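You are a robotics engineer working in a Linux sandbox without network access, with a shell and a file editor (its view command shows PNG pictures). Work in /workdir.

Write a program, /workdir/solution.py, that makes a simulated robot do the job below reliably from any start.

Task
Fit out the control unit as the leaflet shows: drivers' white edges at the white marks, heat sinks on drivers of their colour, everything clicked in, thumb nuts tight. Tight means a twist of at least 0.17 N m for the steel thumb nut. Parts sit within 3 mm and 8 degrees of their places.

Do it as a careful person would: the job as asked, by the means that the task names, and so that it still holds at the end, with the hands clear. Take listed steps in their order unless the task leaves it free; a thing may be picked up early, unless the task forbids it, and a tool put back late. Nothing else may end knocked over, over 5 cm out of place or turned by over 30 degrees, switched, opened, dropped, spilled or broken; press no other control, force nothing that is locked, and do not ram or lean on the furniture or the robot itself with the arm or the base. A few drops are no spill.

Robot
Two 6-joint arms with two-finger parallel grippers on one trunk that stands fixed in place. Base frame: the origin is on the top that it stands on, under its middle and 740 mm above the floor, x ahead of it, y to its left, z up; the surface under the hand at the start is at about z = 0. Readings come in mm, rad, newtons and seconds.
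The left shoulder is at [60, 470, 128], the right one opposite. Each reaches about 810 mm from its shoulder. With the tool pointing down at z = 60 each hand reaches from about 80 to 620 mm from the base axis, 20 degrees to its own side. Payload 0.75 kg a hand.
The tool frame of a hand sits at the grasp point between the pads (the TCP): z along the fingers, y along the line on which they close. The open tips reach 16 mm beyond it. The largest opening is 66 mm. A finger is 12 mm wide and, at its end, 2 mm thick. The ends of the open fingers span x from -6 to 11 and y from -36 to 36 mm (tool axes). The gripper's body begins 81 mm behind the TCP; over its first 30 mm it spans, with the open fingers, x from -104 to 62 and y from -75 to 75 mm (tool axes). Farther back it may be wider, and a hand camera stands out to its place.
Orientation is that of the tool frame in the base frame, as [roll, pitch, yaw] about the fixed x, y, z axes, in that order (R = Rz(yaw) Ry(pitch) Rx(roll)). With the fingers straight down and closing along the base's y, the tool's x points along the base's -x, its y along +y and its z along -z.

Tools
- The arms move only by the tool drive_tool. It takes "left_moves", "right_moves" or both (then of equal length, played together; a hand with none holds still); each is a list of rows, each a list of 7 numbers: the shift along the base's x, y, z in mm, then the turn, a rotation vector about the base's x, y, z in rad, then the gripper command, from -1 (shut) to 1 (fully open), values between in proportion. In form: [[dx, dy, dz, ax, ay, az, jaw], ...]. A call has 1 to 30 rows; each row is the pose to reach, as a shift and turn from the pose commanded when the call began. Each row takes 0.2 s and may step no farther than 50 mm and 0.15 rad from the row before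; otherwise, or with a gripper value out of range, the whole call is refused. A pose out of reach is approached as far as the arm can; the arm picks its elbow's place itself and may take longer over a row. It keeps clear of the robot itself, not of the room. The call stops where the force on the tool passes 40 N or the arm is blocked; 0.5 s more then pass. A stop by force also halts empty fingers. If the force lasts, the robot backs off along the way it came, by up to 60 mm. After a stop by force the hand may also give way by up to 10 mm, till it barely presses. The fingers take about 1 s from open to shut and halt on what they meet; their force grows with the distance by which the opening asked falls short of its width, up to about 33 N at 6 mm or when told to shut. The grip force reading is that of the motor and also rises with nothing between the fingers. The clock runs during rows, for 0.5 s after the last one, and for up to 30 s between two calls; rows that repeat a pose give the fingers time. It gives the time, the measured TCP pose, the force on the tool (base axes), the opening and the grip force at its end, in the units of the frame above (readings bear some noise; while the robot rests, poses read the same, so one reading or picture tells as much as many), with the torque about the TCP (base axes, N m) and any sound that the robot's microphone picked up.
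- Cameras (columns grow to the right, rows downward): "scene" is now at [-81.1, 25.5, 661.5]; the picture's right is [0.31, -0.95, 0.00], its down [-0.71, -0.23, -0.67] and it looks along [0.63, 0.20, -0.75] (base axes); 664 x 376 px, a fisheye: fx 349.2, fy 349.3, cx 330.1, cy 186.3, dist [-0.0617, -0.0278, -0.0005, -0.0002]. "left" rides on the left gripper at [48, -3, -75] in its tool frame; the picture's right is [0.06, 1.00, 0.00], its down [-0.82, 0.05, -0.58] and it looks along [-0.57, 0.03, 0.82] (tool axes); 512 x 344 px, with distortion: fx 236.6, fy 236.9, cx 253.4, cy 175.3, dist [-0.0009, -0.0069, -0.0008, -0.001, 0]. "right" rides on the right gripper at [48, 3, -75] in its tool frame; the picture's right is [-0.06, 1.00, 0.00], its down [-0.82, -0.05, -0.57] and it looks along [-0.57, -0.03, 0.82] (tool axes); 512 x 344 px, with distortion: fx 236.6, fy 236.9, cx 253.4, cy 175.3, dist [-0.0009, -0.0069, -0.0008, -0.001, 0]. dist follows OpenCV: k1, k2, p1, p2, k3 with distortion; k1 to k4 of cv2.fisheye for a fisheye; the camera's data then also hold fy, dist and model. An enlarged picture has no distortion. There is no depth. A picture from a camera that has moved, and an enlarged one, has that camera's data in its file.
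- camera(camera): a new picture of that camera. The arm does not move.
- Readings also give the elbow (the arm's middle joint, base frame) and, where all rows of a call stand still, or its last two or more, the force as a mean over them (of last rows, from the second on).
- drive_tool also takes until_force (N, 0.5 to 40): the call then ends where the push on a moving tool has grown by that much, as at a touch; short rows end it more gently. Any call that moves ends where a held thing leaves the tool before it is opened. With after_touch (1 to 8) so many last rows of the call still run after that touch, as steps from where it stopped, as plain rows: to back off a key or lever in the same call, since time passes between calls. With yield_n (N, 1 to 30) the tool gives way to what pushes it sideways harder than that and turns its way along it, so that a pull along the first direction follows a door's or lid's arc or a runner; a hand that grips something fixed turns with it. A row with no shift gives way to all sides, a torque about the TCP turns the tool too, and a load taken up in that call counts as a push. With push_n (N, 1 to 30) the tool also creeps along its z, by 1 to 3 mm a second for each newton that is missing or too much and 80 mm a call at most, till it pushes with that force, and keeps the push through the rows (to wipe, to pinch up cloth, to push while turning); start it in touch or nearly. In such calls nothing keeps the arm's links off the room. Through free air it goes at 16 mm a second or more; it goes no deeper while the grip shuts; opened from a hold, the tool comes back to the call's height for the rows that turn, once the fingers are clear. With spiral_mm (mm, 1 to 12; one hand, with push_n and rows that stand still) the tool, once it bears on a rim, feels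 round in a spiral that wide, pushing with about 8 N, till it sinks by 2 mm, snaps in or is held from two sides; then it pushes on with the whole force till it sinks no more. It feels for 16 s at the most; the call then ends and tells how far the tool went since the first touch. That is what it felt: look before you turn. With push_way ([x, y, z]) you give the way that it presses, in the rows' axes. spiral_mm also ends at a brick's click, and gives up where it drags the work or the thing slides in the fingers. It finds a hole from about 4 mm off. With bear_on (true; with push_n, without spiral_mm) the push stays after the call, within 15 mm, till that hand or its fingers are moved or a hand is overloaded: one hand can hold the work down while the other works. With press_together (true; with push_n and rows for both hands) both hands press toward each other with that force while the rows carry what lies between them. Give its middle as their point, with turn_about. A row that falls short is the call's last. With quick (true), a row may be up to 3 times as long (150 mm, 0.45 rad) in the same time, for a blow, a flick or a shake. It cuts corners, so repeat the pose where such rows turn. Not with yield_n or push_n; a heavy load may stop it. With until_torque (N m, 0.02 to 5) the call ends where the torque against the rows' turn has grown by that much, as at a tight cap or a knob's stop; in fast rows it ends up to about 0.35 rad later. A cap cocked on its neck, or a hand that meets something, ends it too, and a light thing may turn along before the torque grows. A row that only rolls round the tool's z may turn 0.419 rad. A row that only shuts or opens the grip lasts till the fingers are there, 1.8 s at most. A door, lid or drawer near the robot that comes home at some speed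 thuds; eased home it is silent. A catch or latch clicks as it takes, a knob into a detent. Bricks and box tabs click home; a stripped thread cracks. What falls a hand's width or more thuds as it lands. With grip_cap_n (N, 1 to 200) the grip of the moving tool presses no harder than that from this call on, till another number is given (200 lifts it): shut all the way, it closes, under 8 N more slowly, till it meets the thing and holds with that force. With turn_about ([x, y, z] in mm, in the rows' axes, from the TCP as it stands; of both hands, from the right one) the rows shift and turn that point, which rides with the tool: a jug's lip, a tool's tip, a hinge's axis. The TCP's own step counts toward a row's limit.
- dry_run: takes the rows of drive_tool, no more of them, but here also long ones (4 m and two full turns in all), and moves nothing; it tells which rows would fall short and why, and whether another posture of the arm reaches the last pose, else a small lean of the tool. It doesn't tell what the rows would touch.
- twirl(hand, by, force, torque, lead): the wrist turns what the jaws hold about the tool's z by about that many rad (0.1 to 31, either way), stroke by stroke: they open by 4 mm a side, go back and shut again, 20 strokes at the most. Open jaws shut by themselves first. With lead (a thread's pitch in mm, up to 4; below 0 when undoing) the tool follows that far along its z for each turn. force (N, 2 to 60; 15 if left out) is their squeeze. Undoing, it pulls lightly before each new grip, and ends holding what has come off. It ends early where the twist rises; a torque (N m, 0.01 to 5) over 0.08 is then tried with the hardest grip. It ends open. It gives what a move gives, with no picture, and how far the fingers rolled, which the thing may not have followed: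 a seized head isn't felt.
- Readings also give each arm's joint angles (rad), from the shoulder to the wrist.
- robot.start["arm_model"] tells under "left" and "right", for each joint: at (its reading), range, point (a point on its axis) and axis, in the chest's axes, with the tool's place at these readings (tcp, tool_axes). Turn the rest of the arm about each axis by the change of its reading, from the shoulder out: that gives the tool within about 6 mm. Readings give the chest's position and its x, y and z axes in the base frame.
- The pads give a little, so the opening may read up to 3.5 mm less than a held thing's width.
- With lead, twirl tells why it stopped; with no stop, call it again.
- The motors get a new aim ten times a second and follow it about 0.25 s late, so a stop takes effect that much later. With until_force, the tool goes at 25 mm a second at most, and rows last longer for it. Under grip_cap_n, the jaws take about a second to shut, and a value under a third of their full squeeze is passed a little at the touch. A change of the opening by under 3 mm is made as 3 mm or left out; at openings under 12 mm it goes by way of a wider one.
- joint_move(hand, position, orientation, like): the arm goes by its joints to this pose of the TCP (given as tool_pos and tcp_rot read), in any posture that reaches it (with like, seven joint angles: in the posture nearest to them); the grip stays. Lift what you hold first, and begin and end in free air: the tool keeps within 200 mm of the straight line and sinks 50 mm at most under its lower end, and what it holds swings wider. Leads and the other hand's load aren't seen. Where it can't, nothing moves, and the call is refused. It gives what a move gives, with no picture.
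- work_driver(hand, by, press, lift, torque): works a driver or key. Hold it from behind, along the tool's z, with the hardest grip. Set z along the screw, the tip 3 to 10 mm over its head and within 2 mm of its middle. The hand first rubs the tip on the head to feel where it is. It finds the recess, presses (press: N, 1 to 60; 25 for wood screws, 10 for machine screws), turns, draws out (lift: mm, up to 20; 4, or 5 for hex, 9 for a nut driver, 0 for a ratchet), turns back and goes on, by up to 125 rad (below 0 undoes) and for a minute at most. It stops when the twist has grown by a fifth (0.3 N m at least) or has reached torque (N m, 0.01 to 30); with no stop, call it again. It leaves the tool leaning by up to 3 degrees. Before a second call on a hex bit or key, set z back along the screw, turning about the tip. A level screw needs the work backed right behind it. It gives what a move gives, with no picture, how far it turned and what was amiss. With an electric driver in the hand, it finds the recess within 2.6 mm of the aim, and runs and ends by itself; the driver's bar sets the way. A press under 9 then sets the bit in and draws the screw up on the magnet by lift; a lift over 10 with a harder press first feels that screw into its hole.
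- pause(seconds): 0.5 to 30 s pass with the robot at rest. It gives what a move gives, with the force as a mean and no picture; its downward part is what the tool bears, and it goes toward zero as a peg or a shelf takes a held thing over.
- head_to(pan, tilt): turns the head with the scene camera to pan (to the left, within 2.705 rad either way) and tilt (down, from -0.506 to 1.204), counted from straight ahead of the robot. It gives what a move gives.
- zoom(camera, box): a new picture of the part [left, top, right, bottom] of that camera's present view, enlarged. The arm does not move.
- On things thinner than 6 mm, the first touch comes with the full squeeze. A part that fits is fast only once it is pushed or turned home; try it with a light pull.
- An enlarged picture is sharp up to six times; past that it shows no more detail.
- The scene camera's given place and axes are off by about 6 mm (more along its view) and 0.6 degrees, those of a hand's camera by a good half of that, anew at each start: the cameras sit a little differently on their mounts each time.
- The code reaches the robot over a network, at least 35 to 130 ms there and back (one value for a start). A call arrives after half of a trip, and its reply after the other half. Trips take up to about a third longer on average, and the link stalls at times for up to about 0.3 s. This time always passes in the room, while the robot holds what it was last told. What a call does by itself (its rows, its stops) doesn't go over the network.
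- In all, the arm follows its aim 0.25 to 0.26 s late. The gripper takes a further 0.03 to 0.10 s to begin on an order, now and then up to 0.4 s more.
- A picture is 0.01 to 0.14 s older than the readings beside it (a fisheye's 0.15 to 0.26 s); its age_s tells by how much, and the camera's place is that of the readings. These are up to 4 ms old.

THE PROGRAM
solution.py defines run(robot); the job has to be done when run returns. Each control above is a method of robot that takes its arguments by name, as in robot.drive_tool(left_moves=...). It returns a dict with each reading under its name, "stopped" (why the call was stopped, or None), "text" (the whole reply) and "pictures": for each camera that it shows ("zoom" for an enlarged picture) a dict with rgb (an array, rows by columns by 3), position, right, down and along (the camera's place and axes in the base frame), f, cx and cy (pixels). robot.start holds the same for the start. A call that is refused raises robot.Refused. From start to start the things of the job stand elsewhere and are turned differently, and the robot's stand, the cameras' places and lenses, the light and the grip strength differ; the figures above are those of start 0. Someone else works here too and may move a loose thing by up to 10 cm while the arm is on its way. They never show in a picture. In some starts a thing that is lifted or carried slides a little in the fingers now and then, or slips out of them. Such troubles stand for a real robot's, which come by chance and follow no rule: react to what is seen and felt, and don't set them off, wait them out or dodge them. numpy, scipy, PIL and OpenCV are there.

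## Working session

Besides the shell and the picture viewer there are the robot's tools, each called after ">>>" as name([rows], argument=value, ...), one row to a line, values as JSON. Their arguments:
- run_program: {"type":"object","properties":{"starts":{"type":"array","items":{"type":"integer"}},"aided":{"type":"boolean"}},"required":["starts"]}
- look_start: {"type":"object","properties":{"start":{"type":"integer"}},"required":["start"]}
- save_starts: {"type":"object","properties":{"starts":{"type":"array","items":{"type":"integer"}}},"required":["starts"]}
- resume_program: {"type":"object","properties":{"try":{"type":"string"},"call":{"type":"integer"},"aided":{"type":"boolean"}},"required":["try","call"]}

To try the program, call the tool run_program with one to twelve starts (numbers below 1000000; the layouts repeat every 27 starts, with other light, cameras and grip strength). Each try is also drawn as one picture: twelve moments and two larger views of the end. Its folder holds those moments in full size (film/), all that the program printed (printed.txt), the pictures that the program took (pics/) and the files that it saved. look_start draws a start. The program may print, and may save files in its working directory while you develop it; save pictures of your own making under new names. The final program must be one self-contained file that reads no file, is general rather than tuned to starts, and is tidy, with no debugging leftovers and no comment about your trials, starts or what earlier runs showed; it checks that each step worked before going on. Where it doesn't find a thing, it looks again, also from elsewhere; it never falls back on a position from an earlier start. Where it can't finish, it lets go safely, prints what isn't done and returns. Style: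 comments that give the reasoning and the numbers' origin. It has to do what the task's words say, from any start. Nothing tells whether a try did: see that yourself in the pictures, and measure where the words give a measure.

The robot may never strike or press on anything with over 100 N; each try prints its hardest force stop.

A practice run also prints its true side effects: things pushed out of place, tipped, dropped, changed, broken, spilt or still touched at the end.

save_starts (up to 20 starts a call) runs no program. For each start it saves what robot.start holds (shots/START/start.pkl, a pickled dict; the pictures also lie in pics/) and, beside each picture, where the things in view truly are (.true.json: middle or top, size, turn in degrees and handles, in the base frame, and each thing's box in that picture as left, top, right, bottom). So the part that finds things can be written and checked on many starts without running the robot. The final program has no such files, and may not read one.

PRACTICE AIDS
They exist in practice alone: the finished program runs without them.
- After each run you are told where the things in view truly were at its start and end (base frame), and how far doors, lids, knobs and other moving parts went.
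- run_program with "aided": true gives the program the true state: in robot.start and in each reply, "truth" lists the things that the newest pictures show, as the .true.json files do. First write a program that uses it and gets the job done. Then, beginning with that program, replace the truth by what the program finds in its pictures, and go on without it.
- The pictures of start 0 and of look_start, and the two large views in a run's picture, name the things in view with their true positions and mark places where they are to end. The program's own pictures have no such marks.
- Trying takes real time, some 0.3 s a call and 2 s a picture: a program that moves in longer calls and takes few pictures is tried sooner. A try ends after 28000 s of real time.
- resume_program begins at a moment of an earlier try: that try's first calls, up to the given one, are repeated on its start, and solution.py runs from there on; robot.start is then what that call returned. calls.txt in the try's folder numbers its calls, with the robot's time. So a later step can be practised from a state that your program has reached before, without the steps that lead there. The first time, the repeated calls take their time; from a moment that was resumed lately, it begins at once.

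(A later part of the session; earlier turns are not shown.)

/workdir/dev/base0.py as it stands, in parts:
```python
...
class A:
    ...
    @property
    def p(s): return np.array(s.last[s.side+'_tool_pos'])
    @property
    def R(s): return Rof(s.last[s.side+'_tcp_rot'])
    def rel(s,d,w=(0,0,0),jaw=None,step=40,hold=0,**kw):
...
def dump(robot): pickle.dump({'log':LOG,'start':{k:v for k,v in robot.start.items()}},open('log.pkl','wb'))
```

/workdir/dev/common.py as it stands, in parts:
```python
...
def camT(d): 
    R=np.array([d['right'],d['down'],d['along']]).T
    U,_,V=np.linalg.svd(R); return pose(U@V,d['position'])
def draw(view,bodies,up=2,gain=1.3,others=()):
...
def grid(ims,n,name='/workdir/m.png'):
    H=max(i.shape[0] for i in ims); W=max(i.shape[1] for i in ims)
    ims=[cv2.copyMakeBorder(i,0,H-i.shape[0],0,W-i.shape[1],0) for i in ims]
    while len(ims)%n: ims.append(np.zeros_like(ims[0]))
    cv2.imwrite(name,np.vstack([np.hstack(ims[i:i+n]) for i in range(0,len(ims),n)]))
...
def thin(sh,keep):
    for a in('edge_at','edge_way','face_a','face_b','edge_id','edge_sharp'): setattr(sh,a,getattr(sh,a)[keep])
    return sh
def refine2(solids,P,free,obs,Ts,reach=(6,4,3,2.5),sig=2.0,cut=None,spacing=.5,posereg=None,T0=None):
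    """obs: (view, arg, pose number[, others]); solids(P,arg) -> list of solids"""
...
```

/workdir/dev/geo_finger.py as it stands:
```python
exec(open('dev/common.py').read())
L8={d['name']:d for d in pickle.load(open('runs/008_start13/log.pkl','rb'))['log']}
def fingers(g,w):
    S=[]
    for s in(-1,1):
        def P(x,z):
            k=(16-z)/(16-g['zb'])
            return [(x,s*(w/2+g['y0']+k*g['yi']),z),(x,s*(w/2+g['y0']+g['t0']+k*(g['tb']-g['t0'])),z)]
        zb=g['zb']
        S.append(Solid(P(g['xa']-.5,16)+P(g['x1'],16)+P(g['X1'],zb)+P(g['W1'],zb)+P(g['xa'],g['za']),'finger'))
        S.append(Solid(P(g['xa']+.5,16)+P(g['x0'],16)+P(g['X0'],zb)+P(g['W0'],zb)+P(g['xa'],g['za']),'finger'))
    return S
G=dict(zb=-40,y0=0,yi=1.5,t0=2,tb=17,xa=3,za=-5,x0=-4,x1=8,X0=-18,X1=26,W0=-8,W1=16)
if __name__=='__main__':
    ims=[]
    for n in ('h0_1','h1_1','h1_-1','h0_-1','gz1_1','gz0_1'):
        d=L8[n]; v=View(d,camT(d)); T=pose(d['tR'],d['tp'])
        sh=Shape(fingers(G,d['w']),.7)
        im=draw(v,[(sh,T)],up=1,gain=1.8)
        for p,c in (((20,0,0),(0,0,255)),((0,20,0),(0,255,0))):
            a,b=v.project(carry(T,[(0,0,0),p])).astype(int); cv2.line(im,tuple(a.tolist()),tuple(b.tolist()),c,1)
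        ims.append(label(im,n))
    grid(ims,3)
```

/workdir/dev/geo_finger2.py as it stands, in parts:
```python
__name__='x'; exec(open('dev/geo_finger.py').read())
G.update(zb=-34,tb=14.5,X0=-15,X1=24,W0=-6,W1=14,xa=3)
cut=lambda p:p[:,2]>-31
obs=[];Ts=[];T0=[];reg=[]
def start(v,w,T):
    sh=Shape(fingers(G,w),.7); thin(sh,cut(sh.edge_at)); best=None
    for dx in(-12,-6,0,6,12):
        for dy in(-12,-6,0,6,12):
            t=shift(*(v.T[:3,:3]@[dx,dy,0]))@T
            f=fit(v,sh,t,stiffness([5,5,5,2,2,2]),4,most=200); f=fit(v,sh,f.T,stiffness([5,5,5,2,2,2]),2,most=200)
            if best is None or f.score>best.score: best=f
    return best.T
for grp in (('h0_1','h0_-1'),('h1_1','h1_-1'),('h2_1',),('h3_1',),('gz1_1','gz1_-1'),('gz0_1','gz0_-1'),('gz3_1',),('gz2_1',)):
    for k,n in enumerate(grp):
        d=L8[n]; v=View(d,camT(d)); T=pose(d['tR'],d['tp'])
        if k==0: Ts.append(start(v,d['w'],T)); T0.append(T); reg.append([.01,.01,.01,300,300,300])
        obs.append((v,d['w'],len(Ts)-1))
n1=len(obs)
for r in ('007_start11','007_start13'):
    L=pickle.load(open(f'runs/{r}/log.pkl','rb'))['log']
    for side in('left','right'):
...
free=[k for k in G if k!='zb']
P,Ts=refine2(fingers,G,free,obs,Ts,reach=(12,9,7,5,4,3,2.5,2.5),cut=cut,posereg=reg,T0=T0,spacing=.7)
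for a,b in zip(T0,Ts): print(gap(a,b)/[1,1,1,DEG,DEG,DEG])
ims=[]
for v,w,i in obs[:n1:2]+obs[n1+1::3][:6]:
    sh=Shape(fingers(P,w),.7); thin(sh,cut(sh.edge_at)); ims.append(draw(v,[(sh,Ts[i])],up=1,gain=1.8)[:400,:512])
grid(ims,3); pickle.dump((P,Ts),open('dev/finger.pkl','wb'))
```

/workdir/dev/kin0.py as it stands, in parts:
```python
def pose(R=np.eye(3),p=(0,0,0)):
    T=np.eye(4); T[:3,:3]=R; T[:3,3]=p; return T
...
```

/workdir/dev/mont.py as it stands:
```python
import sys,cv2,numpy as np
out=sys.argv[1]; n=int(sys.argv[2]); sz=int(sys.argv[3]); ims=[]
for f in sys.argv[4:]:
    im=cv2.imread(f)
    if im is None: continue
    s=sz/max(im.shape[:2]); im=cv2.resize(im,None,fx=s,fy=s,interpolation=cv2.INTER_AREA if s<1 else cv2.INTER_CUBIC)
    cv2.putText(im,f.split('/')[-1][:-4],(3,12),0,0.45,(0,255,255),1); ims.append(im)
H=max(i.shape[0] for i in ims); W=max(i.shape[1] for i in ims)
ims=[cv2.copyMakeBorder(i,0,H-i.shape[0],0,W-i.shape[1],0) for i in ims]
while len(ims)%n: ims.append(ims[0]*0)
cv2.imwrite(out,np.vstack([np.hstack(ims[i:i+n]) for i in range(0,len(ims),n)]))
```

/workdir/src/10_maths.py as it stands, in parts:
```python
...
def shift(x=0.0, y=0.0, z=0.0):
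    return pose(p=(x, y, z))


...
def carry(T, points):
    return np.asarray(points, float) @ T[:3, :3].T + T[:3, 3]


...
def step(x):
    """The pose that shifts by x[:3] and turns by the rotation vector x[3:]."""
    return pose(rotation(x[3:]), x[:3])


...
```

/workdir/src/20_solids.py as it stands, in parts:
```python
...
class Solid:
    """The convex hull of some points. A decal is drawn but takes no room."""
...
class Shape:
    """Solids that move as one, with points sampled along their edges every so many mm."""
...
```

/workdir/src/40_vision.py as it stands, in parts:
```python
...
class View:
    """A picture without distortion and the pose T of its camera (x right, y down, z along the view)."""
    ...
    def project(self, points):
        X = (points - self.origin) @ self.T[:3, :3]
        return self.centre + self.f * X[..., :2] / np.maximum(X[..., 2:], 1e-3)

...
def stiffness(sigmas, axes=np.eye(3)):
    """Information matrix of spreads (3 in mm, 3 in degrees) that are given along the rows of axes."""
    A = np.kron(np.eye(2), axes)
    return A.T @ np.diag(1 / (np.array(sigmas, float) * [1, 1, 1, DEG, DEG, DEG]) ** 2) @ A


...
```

View /workdir/m.png

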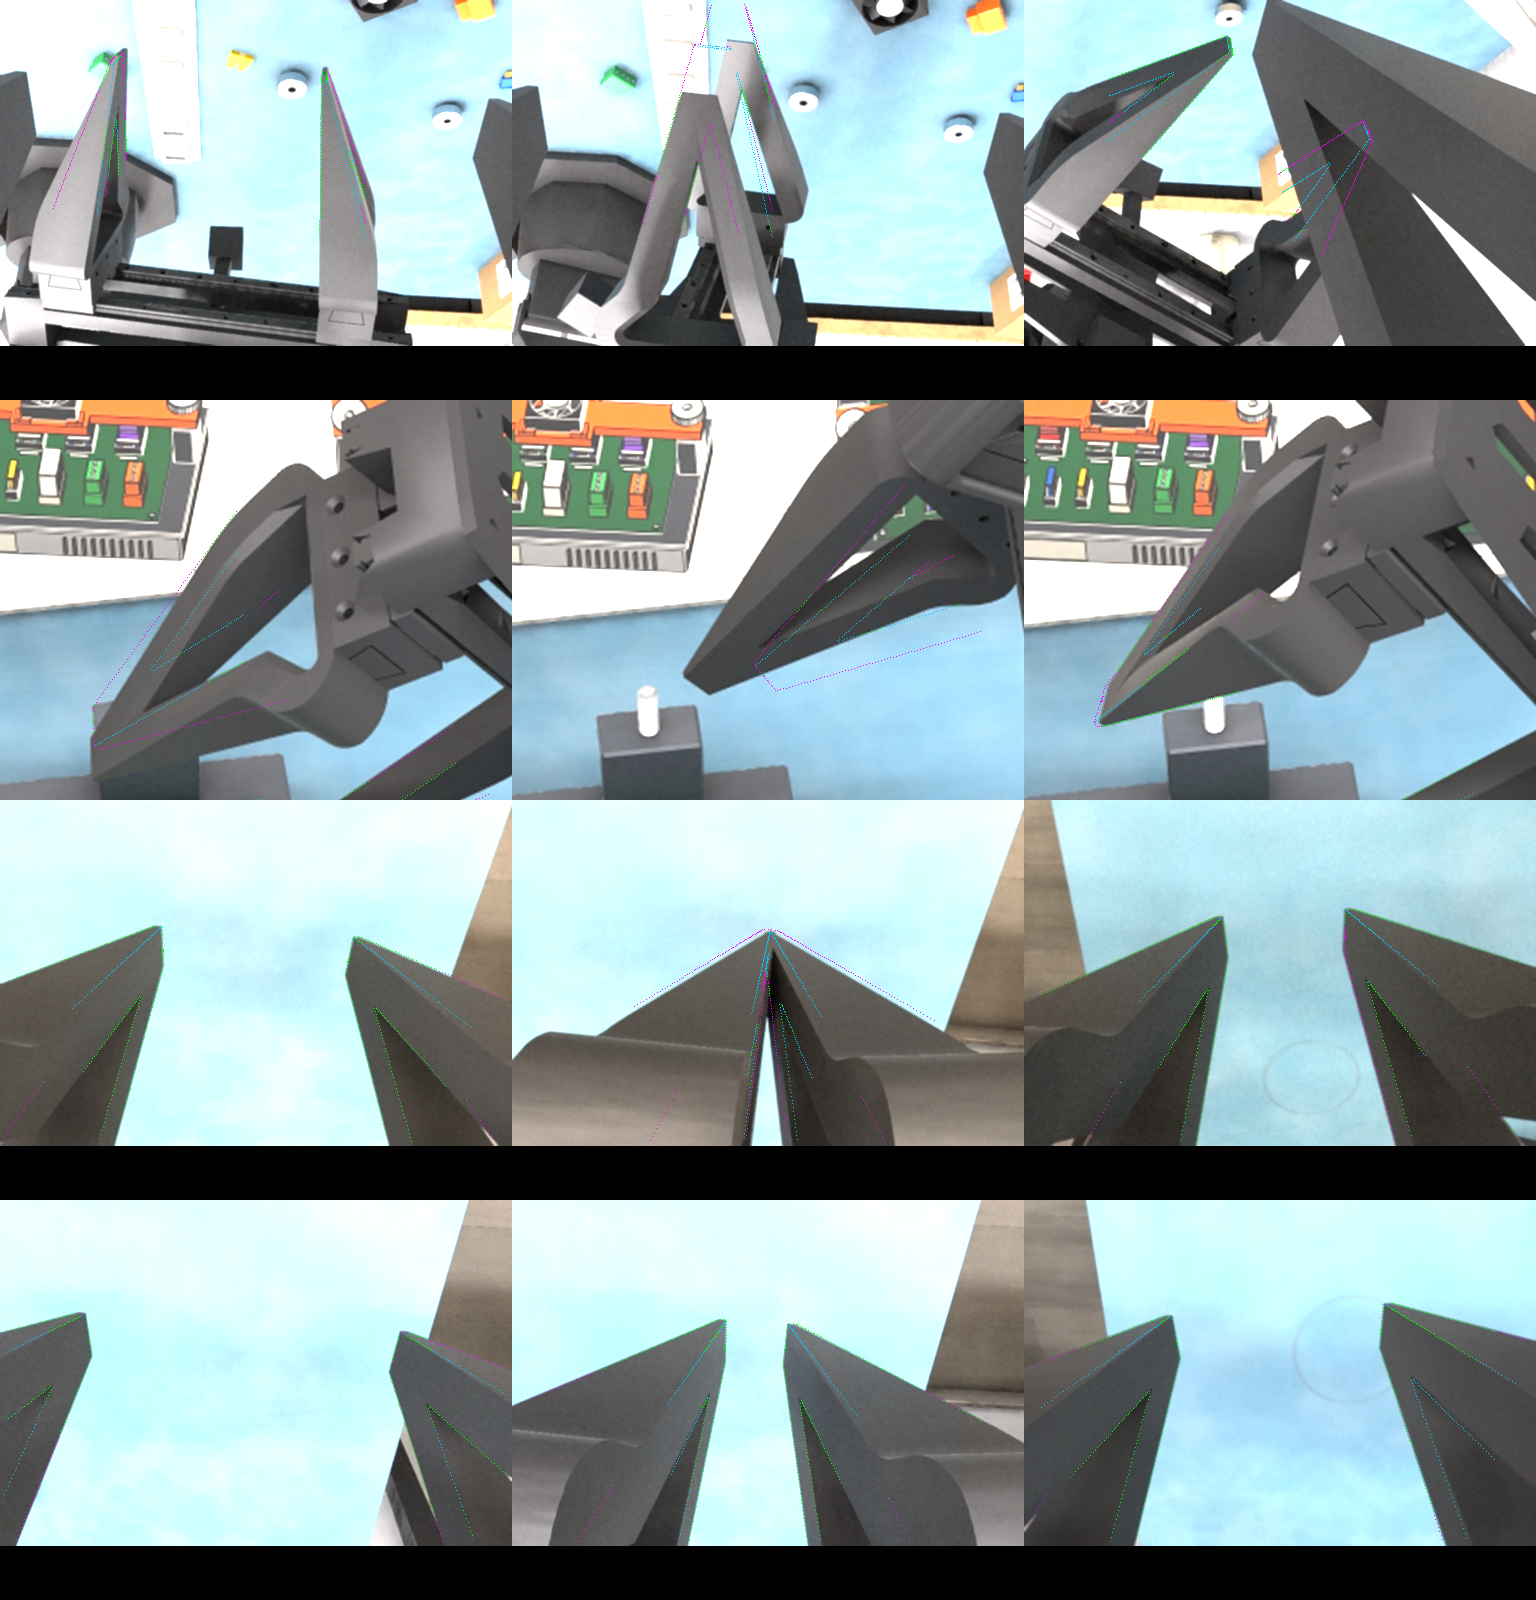

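```bash
cd /workdir; python3 - <<'E'
s=open('dev/geo_finger2.py').read()
s=s.replace("G.update(zb=-34,tb=14.5,X0=-15,X1=24,W0=-6,W1=14,xa=3)","""G.update(zb=-34,yi=3,tb=17,x0=-3,x1=8,X0=-19,X1=21,W0=-9,W1=10,xa=2,za=-3)
PT={'h1_1':[(1,'x1',169.5,92.7),(1,'x0',205,95),(-1,'x1',215,40.4),(-1,'x0',242,42.7)],
'gz1_1':[(1,'x0',92,336),(1,'x1',92,379),(-1,'x0',270,446),(-1,'x1',270,487)],
'gz0_1':[(-1,'x0',172,274),(-1,'x1',199,293),(1,'x0',193,546),(1,'x1',217,562)],
'h0_1':[(1,'x1',125,48.5),(-1,'x1',325,67.5)]}
def seed(n,v,T):
    X=np.array([(G[k],s*34,16) for s,k,_,_ in PT[n]]); U=np.array([p[2:] for p in PT[n]])
    r=least_squares(lambda x:np.r_[(v.project(carry(T@step(x),X))-U).ravel(),x[:3]/10,x[3:]/.04],np.zeros(6))
    t=T@step(r.x); sh=Shape(fingers(G,66),.7); thin(sh,cut(sh.edge_at))
    return t""")
s=s.replace("(('h0_1','h0_-1'),('h1_1','h1_-1'),('h2_1',),('h3_1',),('gz1_1','gz1_-1'),('gz0_1','gz0_-1'),('gz3_1',),('gz2_1',))","(('h0_1',),('h1_1',),('gz1_1',),('gz0_1',))")
s=s.replace("Ts.append(start(v,d['w'],T)); T0","Ts.append(seed(n,v,T)); T0").replace("[:5]","[:4]").replace("obs[:n1:2]+obs[n1+1::3][:6]","obs[:n1]+obs[n1+1::3][:5]").replace("[:400,:512]","[-400:,:512]")
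s=s.replace("reach=(12,9,7,5,4,3,2.5,2.5)","reach=(20,16,12,12,9,7,5,4,3,2.5,2.5)")
open('dev/geo_finger2.py','w').write(s)
E
rm -f m.png; time python3 dev/geo_finger2.py
```

```text
rms 0.211 inl 0.56 y0=1.09(0.05) yi=3.82(0.06) t0=-1.14(0.05) tb=23.30(0.10) xa=0.22(0.58) za=0.66(0.23) x0=-2.08(0.58) x1=8.12(0.58) X0=-20.12(0.59) X1=17.39(0.58) W0=-9.74(0.59) W1=7.92(0.59)
[ 8.708 13.236  1.934  0.304  9.349 -1.143]
[14.839 -5.356 -0.452  2.668  0.055 -6.867]
[-0.639 -6.817  5.708  1.544 -0.632 -7.399]
[ 1.51   3.87   1.272 -0.202  1.518 -6.395]
[-5.68   2.903  7.372  0.535  0.1    0.038]
[-1.499  3.75   3.204 -0.184  0.014 -0.11 ]
[-1.506 -0.289  2.159  0.066  0.165  0.104]
[ 0.984  1.789 -1.502 -0.263 -0.02  -0.18 ]
real	0m15.589s
user	0m17.019s
sys	0m0.150s
```

View /workdir/m.png

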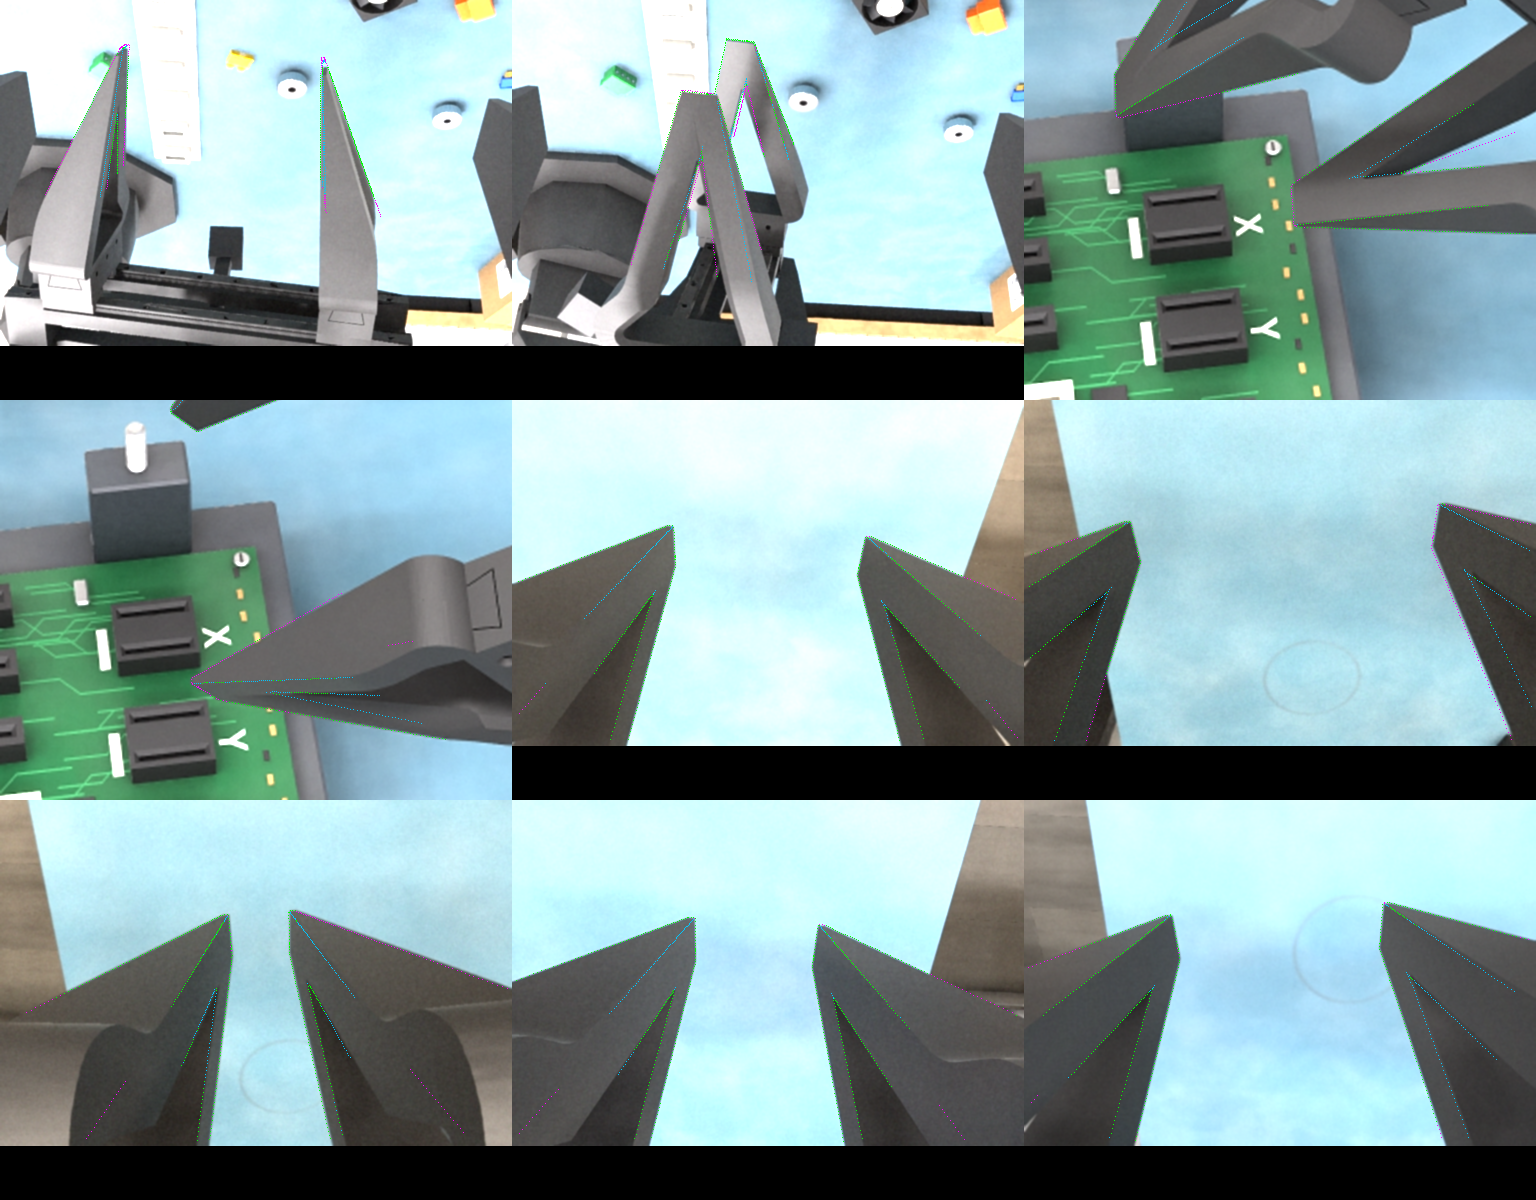

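```bash
cd /workdir; cat > dev/geo_finger3.py <<'E'
exec(open('dev/common.py').read())
L8={d['name']:d for d in pickle.load(open('runs/008_start13/log.pkl','rb'))['log']}
def fingers(g,w):
    S=[]
    for s in(-1,1):
        def P(x,z):
            k=(16-z)/50; u=(x-3)/20
            return [(x,s*(w/2+g['y0']+k*g['yi']+u*g['ui']),z),(x,s*(w/2+g['y0']+g['t0']+k*g['tb']+u*g['ub']),z)]
        zb=-34; zm=16+g['sl']/2
        xm=(g['x0']+g['x1'])/2
        S.append(Solid(P(xm,zm)+P(g['x1'],16)+P(g['X1'],zb)+P(g['W1'],zb)+P(g['xa'],g['za']),'finger'))
        S.append(Solid(P(xm,zm)+P(g['x0'],16+g['sl'])+P(g['X0'],zb)+P(g['W0'],zb)+P(g['xa'],g['za']),'finger'))
    return S
G=dict(y0=0,yi=3.5,ui=0,t0=1.5,tb=19,ub=0,sl=0,x0=-2,x1=8,X0=-19,X1=19,W0=-9,W1=9,xa=2,za=-2)
cut=lambda p:p[:,2]>-28
PT={'h1_1':[(1,'x1',169.5,92.7),(1,'x0',205,95),(-1,'x1',215,40.4),(-1,'x0',242,42.7)],
'gz1_1':[(1,'x0',92,336),(1,'x1',92,379),(-1,'x0',270,446),(-1,'x1',270,487)],
'gz0_1':[(-1,'x0',172,274),(-1,'x1',199,293),(1,'x0',193,546),(1,'x1',217,562)],
'h0_1':[(1,'x1',125,48.5),(-1,'x1',325,67.5)],'h2_1':[(-1,'x0',205,37),(-1,'x1',208,54)]}
W0={'h1_1':(2.7,0,-6.9),'h0_1':(0,2.7,-6.9),'h2_1':(-2.7,0,-6.9),'gz1_1':(1.5,0,-7),'gz0_1':(0,1.5,-7)}
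def seed(n,v,T):
    X=np.array([(G[k],s*34,16) for s,k,_,_ in PT[n]]); U=np.array([p[2:] for p in PT[n]])
    r=least_squares(lambda x:np.r_[(v.project(carry(T@step(x),X))-U).ravel(),x[:3]/10,x[3:]/.01],np.zeros(6))
    return T@step(r.x)
obs=[];Ts=[];T0=[];reg=[]
for n in ('h0_1','h1_1','gz1_1','gz0_1'):
    d=L8[n]; v=View(d,camT(d)); T=pose(d['tR'],d['tp'])@step(np.r_[0,0,0,np.array(W0[n])*DEG])
    Ts.append(seed(n,v,T)); T0.append(T); reg.append([.01,.01,.01,3e4,3e4,3e4]); obs.append((v,d['w'],len(Ts)-1))
n1=len(obs); old=pickle.load(open('dev/finger.pkl','rb'))[1][-4:]
for r in ('007_start11','007_start13'):
    L=pickle.load(open(f'runs/{r}/log.pkl','rb'))['log']
    for side in('left','right'):
        Ts.append(old.pop(0)); T0.append(EYE); reg.append([.3,.3,.3,3e4,3e4,3e4])
        for d in [d for d in L if d['name'].startswith('f_'+side)][:4]: obs.append((View(d,inv(pose(d['tR'],d['tp']))@camT(d)),d['w'],len(Ts)-1))
P,Ts=refine2(fingers,G,list(G),obs,Ts,reach=(9,7,7,5,5,4,3,2.5,2.5),cut=cut,posereg=reg,T0=T0,spacing=.7)
for a,b in zip(T0,Ts): print(gap(a,b)/[1,1,1,DEG,DEG,DEG])
ims=[]
for v,w,i in obs[:n1]+obs[n1+1::3][:5]:
    sh=Shape(fingers(P,w),.7); thin(sh,cut(sh.edge_at)); ims.append(draw(v,[(sh,Ts[i])],up=1,gain=1.8)[-400:,:512])
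grid(ims,3); pickle.dump((P,Ts),open('dev/finger3.pkl','wb'))
E
rm -f m.png; time python3 dev/geo_finger3.py
```

```text
rms 0.207 inl 0.59 y0=-0.06(0.02) yi=5.17(0.04) ui=0.01(0.02) t0=1.81(0.07) tb=22.77(0.10) ub=-0.11(0.07) sl=0.08(0.11) x0=-2.28(0.58) x1=7.74(0.58) X0=-20.72(0.59) X1=17.25(0.58) W0=-10.50(0.59) W1=7.55(0.58) xa=1.43(0.58) za=-1.49(0.17)
[-0.426 13.662  0.068  0.309  0.065  0.458]
[15.087 -0.356  0.293  0.122 -0.11   0.251]
[-1.005 -9.074  7.039  0.024 -0.422 -0.339]
[ 7.75  -0.234  5.186  0.239  0.105 -0.192]
[-5.503  2.901  7.225  0.521  0.134  0.011]
[-1.311  3.793  3.063 -0.078  0.07  -0.009]
[-1.362 -0.317  2.04   0.004  0.109 -0.08 ]
[ 1.202  1.823 -1.636 -0.192  0.117 -0.111]
real	0m9.245s
user	0m10.434s
sys	0m0.131s
```

View /workdir/m.png

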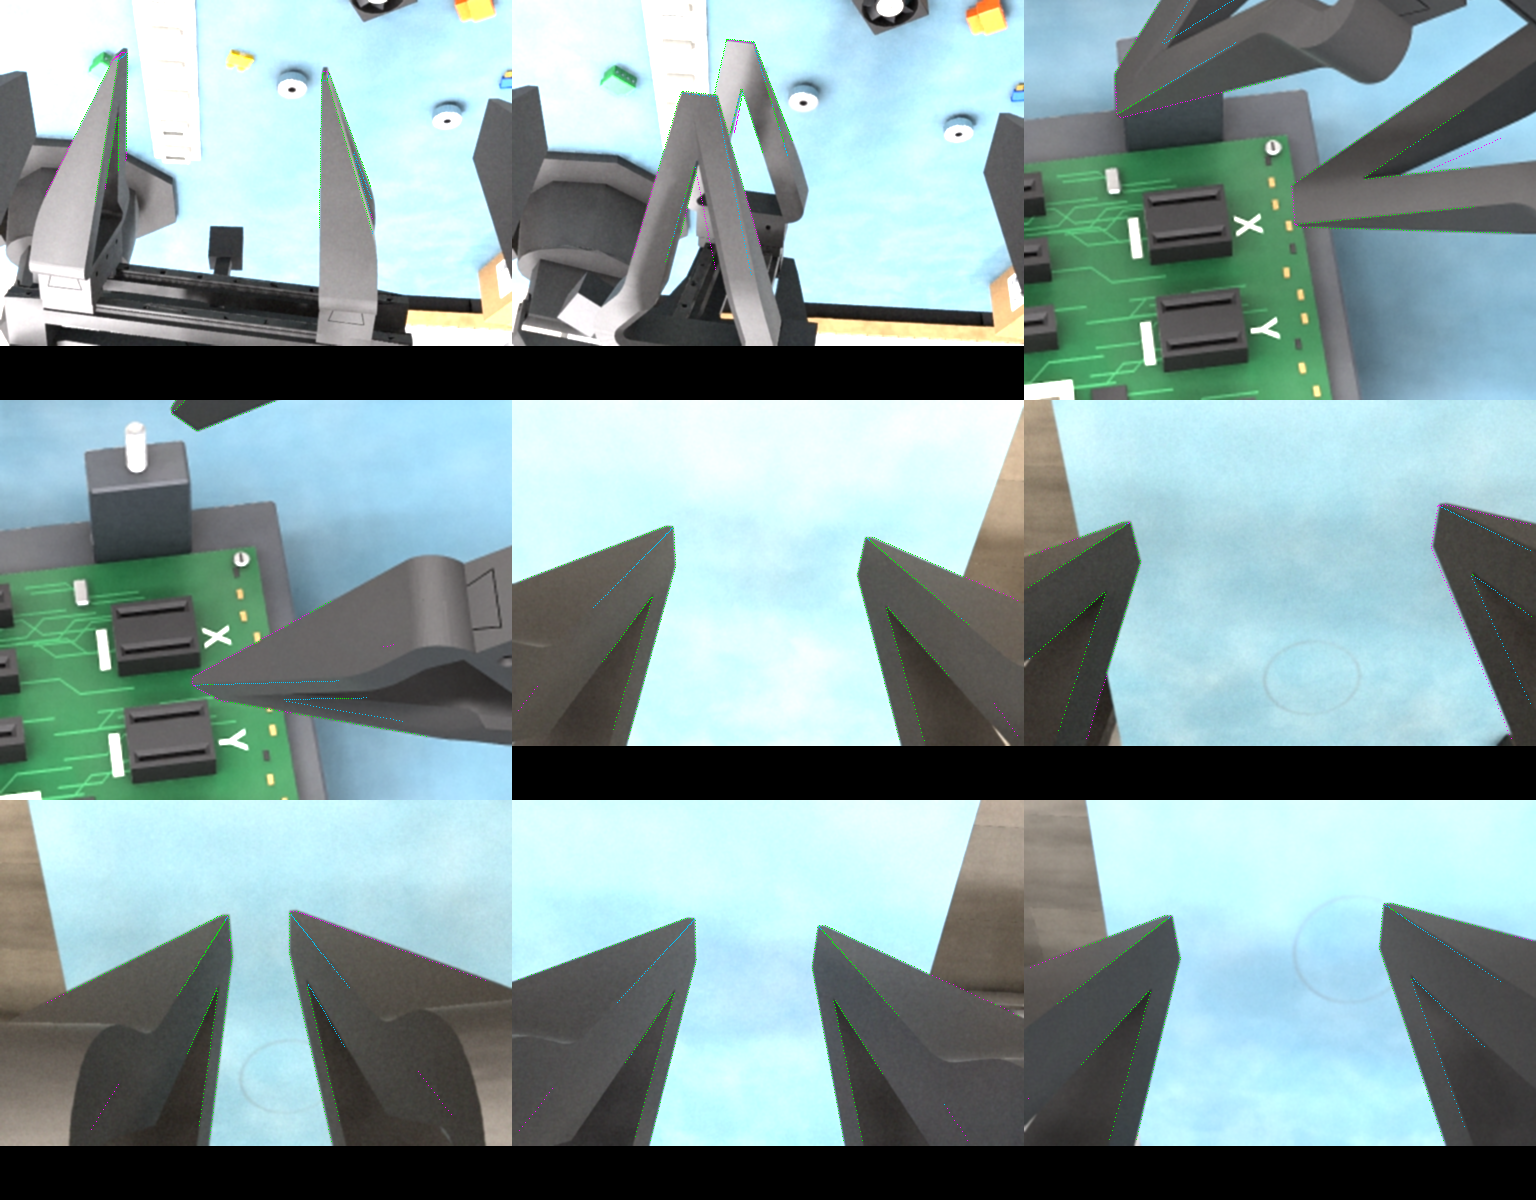

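```bash
cd /workdir; cat > dev/geo_finger4.py <<'E'
s=open('dev/geo_finger3.py').read(); exec(s[:s.index("PT={")])
P,_=pickle.load(open('dev/finger3.pkl','rb'))
sh=Shape(fingers(P,66),.7); thin(sh,cut(sh.edge_at)); X=[];ims=[]
for n in range(20):
    st=pickle.load(open(f'shots/{n}/start.pkl','rb'))
    for side in('left','right'):
        d=dict(st['pictures'][side]); K=np.array([[d['f'],0,d['cx']],[0,d['fy'],d['cy']],[0,0,1]]); K2=K.copy(); K2[1,1]=d['f']
        d['rgb']=cv2.undistort(d['rgb'],K,np.array(d['dist']),None,K2)
        T=pose(Rotation.from_euler('xyz',st[side+'_tcp_rot']).as_matrix(),st[side+'_tool_pos'])
        C=inv(T)@camT(d); v=View(d,C); pr=stiffness([4,4,4,.3,.3,.3]); best=None
        for a in (-4,0,4):
            for b in (-4,0,4):
                f=fit(v,sh,shift(*(C[:3,:3]@[a,0,b])),pr,4,expected=EYE,most=300)
                if best is None or f.score>best.score: best=f
        g=gap(EYE,best.T); X.append(np.r_[g[:3],g[3:]/DEG,g[:3]@C[:3,:3],best.score,C[:3,3],d['f']])
X=np.array(X); print(X[:12]); print(X.mean(0)); print(X.std(0)); print(X[::2].mean(0),X[1::2].mean(0)); print(C)
E
python3 dev/geo_finger4.py
```

```text
[[  3.969   1.509  -1.165   0.083  -0.143   0.123   1.743  -2.497  -3.181   0.842  47.999  -2.94  -72.891 236.6  ]
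 [  2.917  -1.101  -1.611   0.132  -0.051  -0.248  -1.275  -1.406  -2.952   0.811  47.78    1.379 -75.577 236.6  ]
 [  0.329   0.18   -0.963   0.262  -0.008  -0.013   0.199   0.292  -0.971   0.803  47.466  -3.044 -73.485 236.6  ]
 [  1.646  -1.754  -1.759   0.354  -0.129  -0.329  -1.849  -0.249  -2.323   0.811  47.648   2.051 -75.35  236.6  ]
 [  2.295  -1.127   2.237   0.069  -0.122  -0.073  -0.987  -3.215   0.477   0.849  47.835  -3.108 -73.444 236.6  ]
 [ -0.116  -0.217  -0.923  -0.086  -0.098   0.3    -0.21    0.636  -0.681   0.646  48.152   2.05  -75.726 236.6  ]
 [ -1.224  -1.374   1.292  -0.28   -0.147   0.538  -1.44    0.197   1.715   0.723  48.318  -3.039 -73.592 236.6  ]
 [ -1.245  -0.917  -0.42   -0.251   0.065   0.212  -0.838   1.306   0.401   0.726  48.63    3.325 -75.209 236.6  ]
 [  0.995  -4.341   1.884  -0.15   -0.08    0.299  -4.274  -2.104   0.828   0.819  48.169  -2.503 -73.391 236.6  ]
 [ -1.718  -0.963   1.099  -0.131  -0.388   0.13   -0.856   0.816   1.921   0.813  47.023   3.126 -75.402 236.6  ]
 [  5.021   0.466  -3.179   0.059  -0.164  -0.035   0.767  -2.253  -5.465   0.802  47.931  -2.466 -73.034 236.6  ]
 [ -3.702   1.618  -3.394   0.024  -0.103  -0.135   1.837   4.895  -0.71    0.835  46.925   2.622 -75.612 236.6  ]]
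[  0.632  -0.203  -0.152   0.066  -0.126   0.034  -0.249  -0.429  -0.487   0.781  47.953  -0.056 -74.434 236.6  ]
[2.692 2.018 3.599 0.16  0.133 0.204 1.996 2.013 4.027 0.068 0.533 2.879 1.028 0.   ]
[ -0.143  -0.214   1.12    0.084  -0.095   0.097  -0.223  -0.535   0.994   0.803  47.966  -2.892 -73.431 236.6  ] [  1.408  -0.192  -1.425   0.047  -0.157  -0.03   -0.276  -0.322  -1.968   0.76   47.939   2.78  -75.437 236.6  ]
[[ -0.059  -0.817  -0.574  48.931]
 [  0.998  -0.048  -0.035   2.809]
 [  0.001  -0.575   0.818 -75.57 ]
 [  0.      0.      0.      1.   ]]
```

```bash
cd /workdir; ls runs/005_start0/*.png | tr '\n' ' '; rm -f m.png; cd runs/005_start0; python3 ../../dev/mont.py ../../m.png 3 640 brg0.png brg0_0.png brg0_1.png brg1.png brg1_0.png brg1_1.png brg2.png brg2_0.png brg2_1.png nut0.png nut1.png nut2.png
```

```text
runs/005_start0/brg0.png runs/005_start0/brg0_0.png runs/005_start0/brg0_1.png runs/005_start0/brg1.png runs/005_start0/brg1_0.png runs/005_start0/brg1_1.png runs/005_start0/brg2.png runs/005_start0/brg2_0.png runs/005_start0/brg2_1.png runs/005_start0/drv0.png runs/005_start0/drv1.png runs/005_start0/drv2.png runs/005_start0/fan0.png runs/005_start0/fan1.png runs/005_start0/fan2.png runs/005_start0/film.png runs/005_start0/fus0.png runs/005_start0/fus1.png runs/005_start0/fus2.png runs/005_start0/nut0.png runs/005_start0/nut1.png runs/005_start0/nut2.png runs/005_start0/rackl.png runs/005_start0/rackr.png runs/005_start0/rel0.png runs/005_start0/rel1.png runs/005_start0/rel2.png runs/005_start0/snk0.png runs/005_start0/snk1.png runs/005_start0/snk2.png runs/005_start0/ter0.png runs/005_start0/ter1.png runs/005_start0/ter2.png runs/005_start0/u0.png runs/005_start0/u0_0.png runs/005_start0/u0_1.png runs/005_start0/u0_2.png runs/005_start0/u0_3.png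 runs/005_start0/u0_4.png runs/005_start0/u0_5.png runs/005_start0/u1.png runs/005_start0/u1_0.png runs/005_start0/u1_1.png runs/005_start0/u1_2.png runs/005_start0/u1_3.png runs/005_start0/u1_4.png runs/005_start0/u1_5.png runs/005_start0/u2.png runs/005_start0/u2_0.png runs/005_start0/u2_1.png runs/005_start0/u2_2.png runs/005_start0/u2_3.png runs/005_start0/u2_4.png runs/005_start0/u2_5.png runs/005_start0/u3.png runs/005_start0/u3_0.png runs/005_start0/u3_1.png runs/005_start0/u3_2.png runs/005_start0/u3_3.png runs/005_start0/u3_4.png runs/005_start0/u3_5.png 
```

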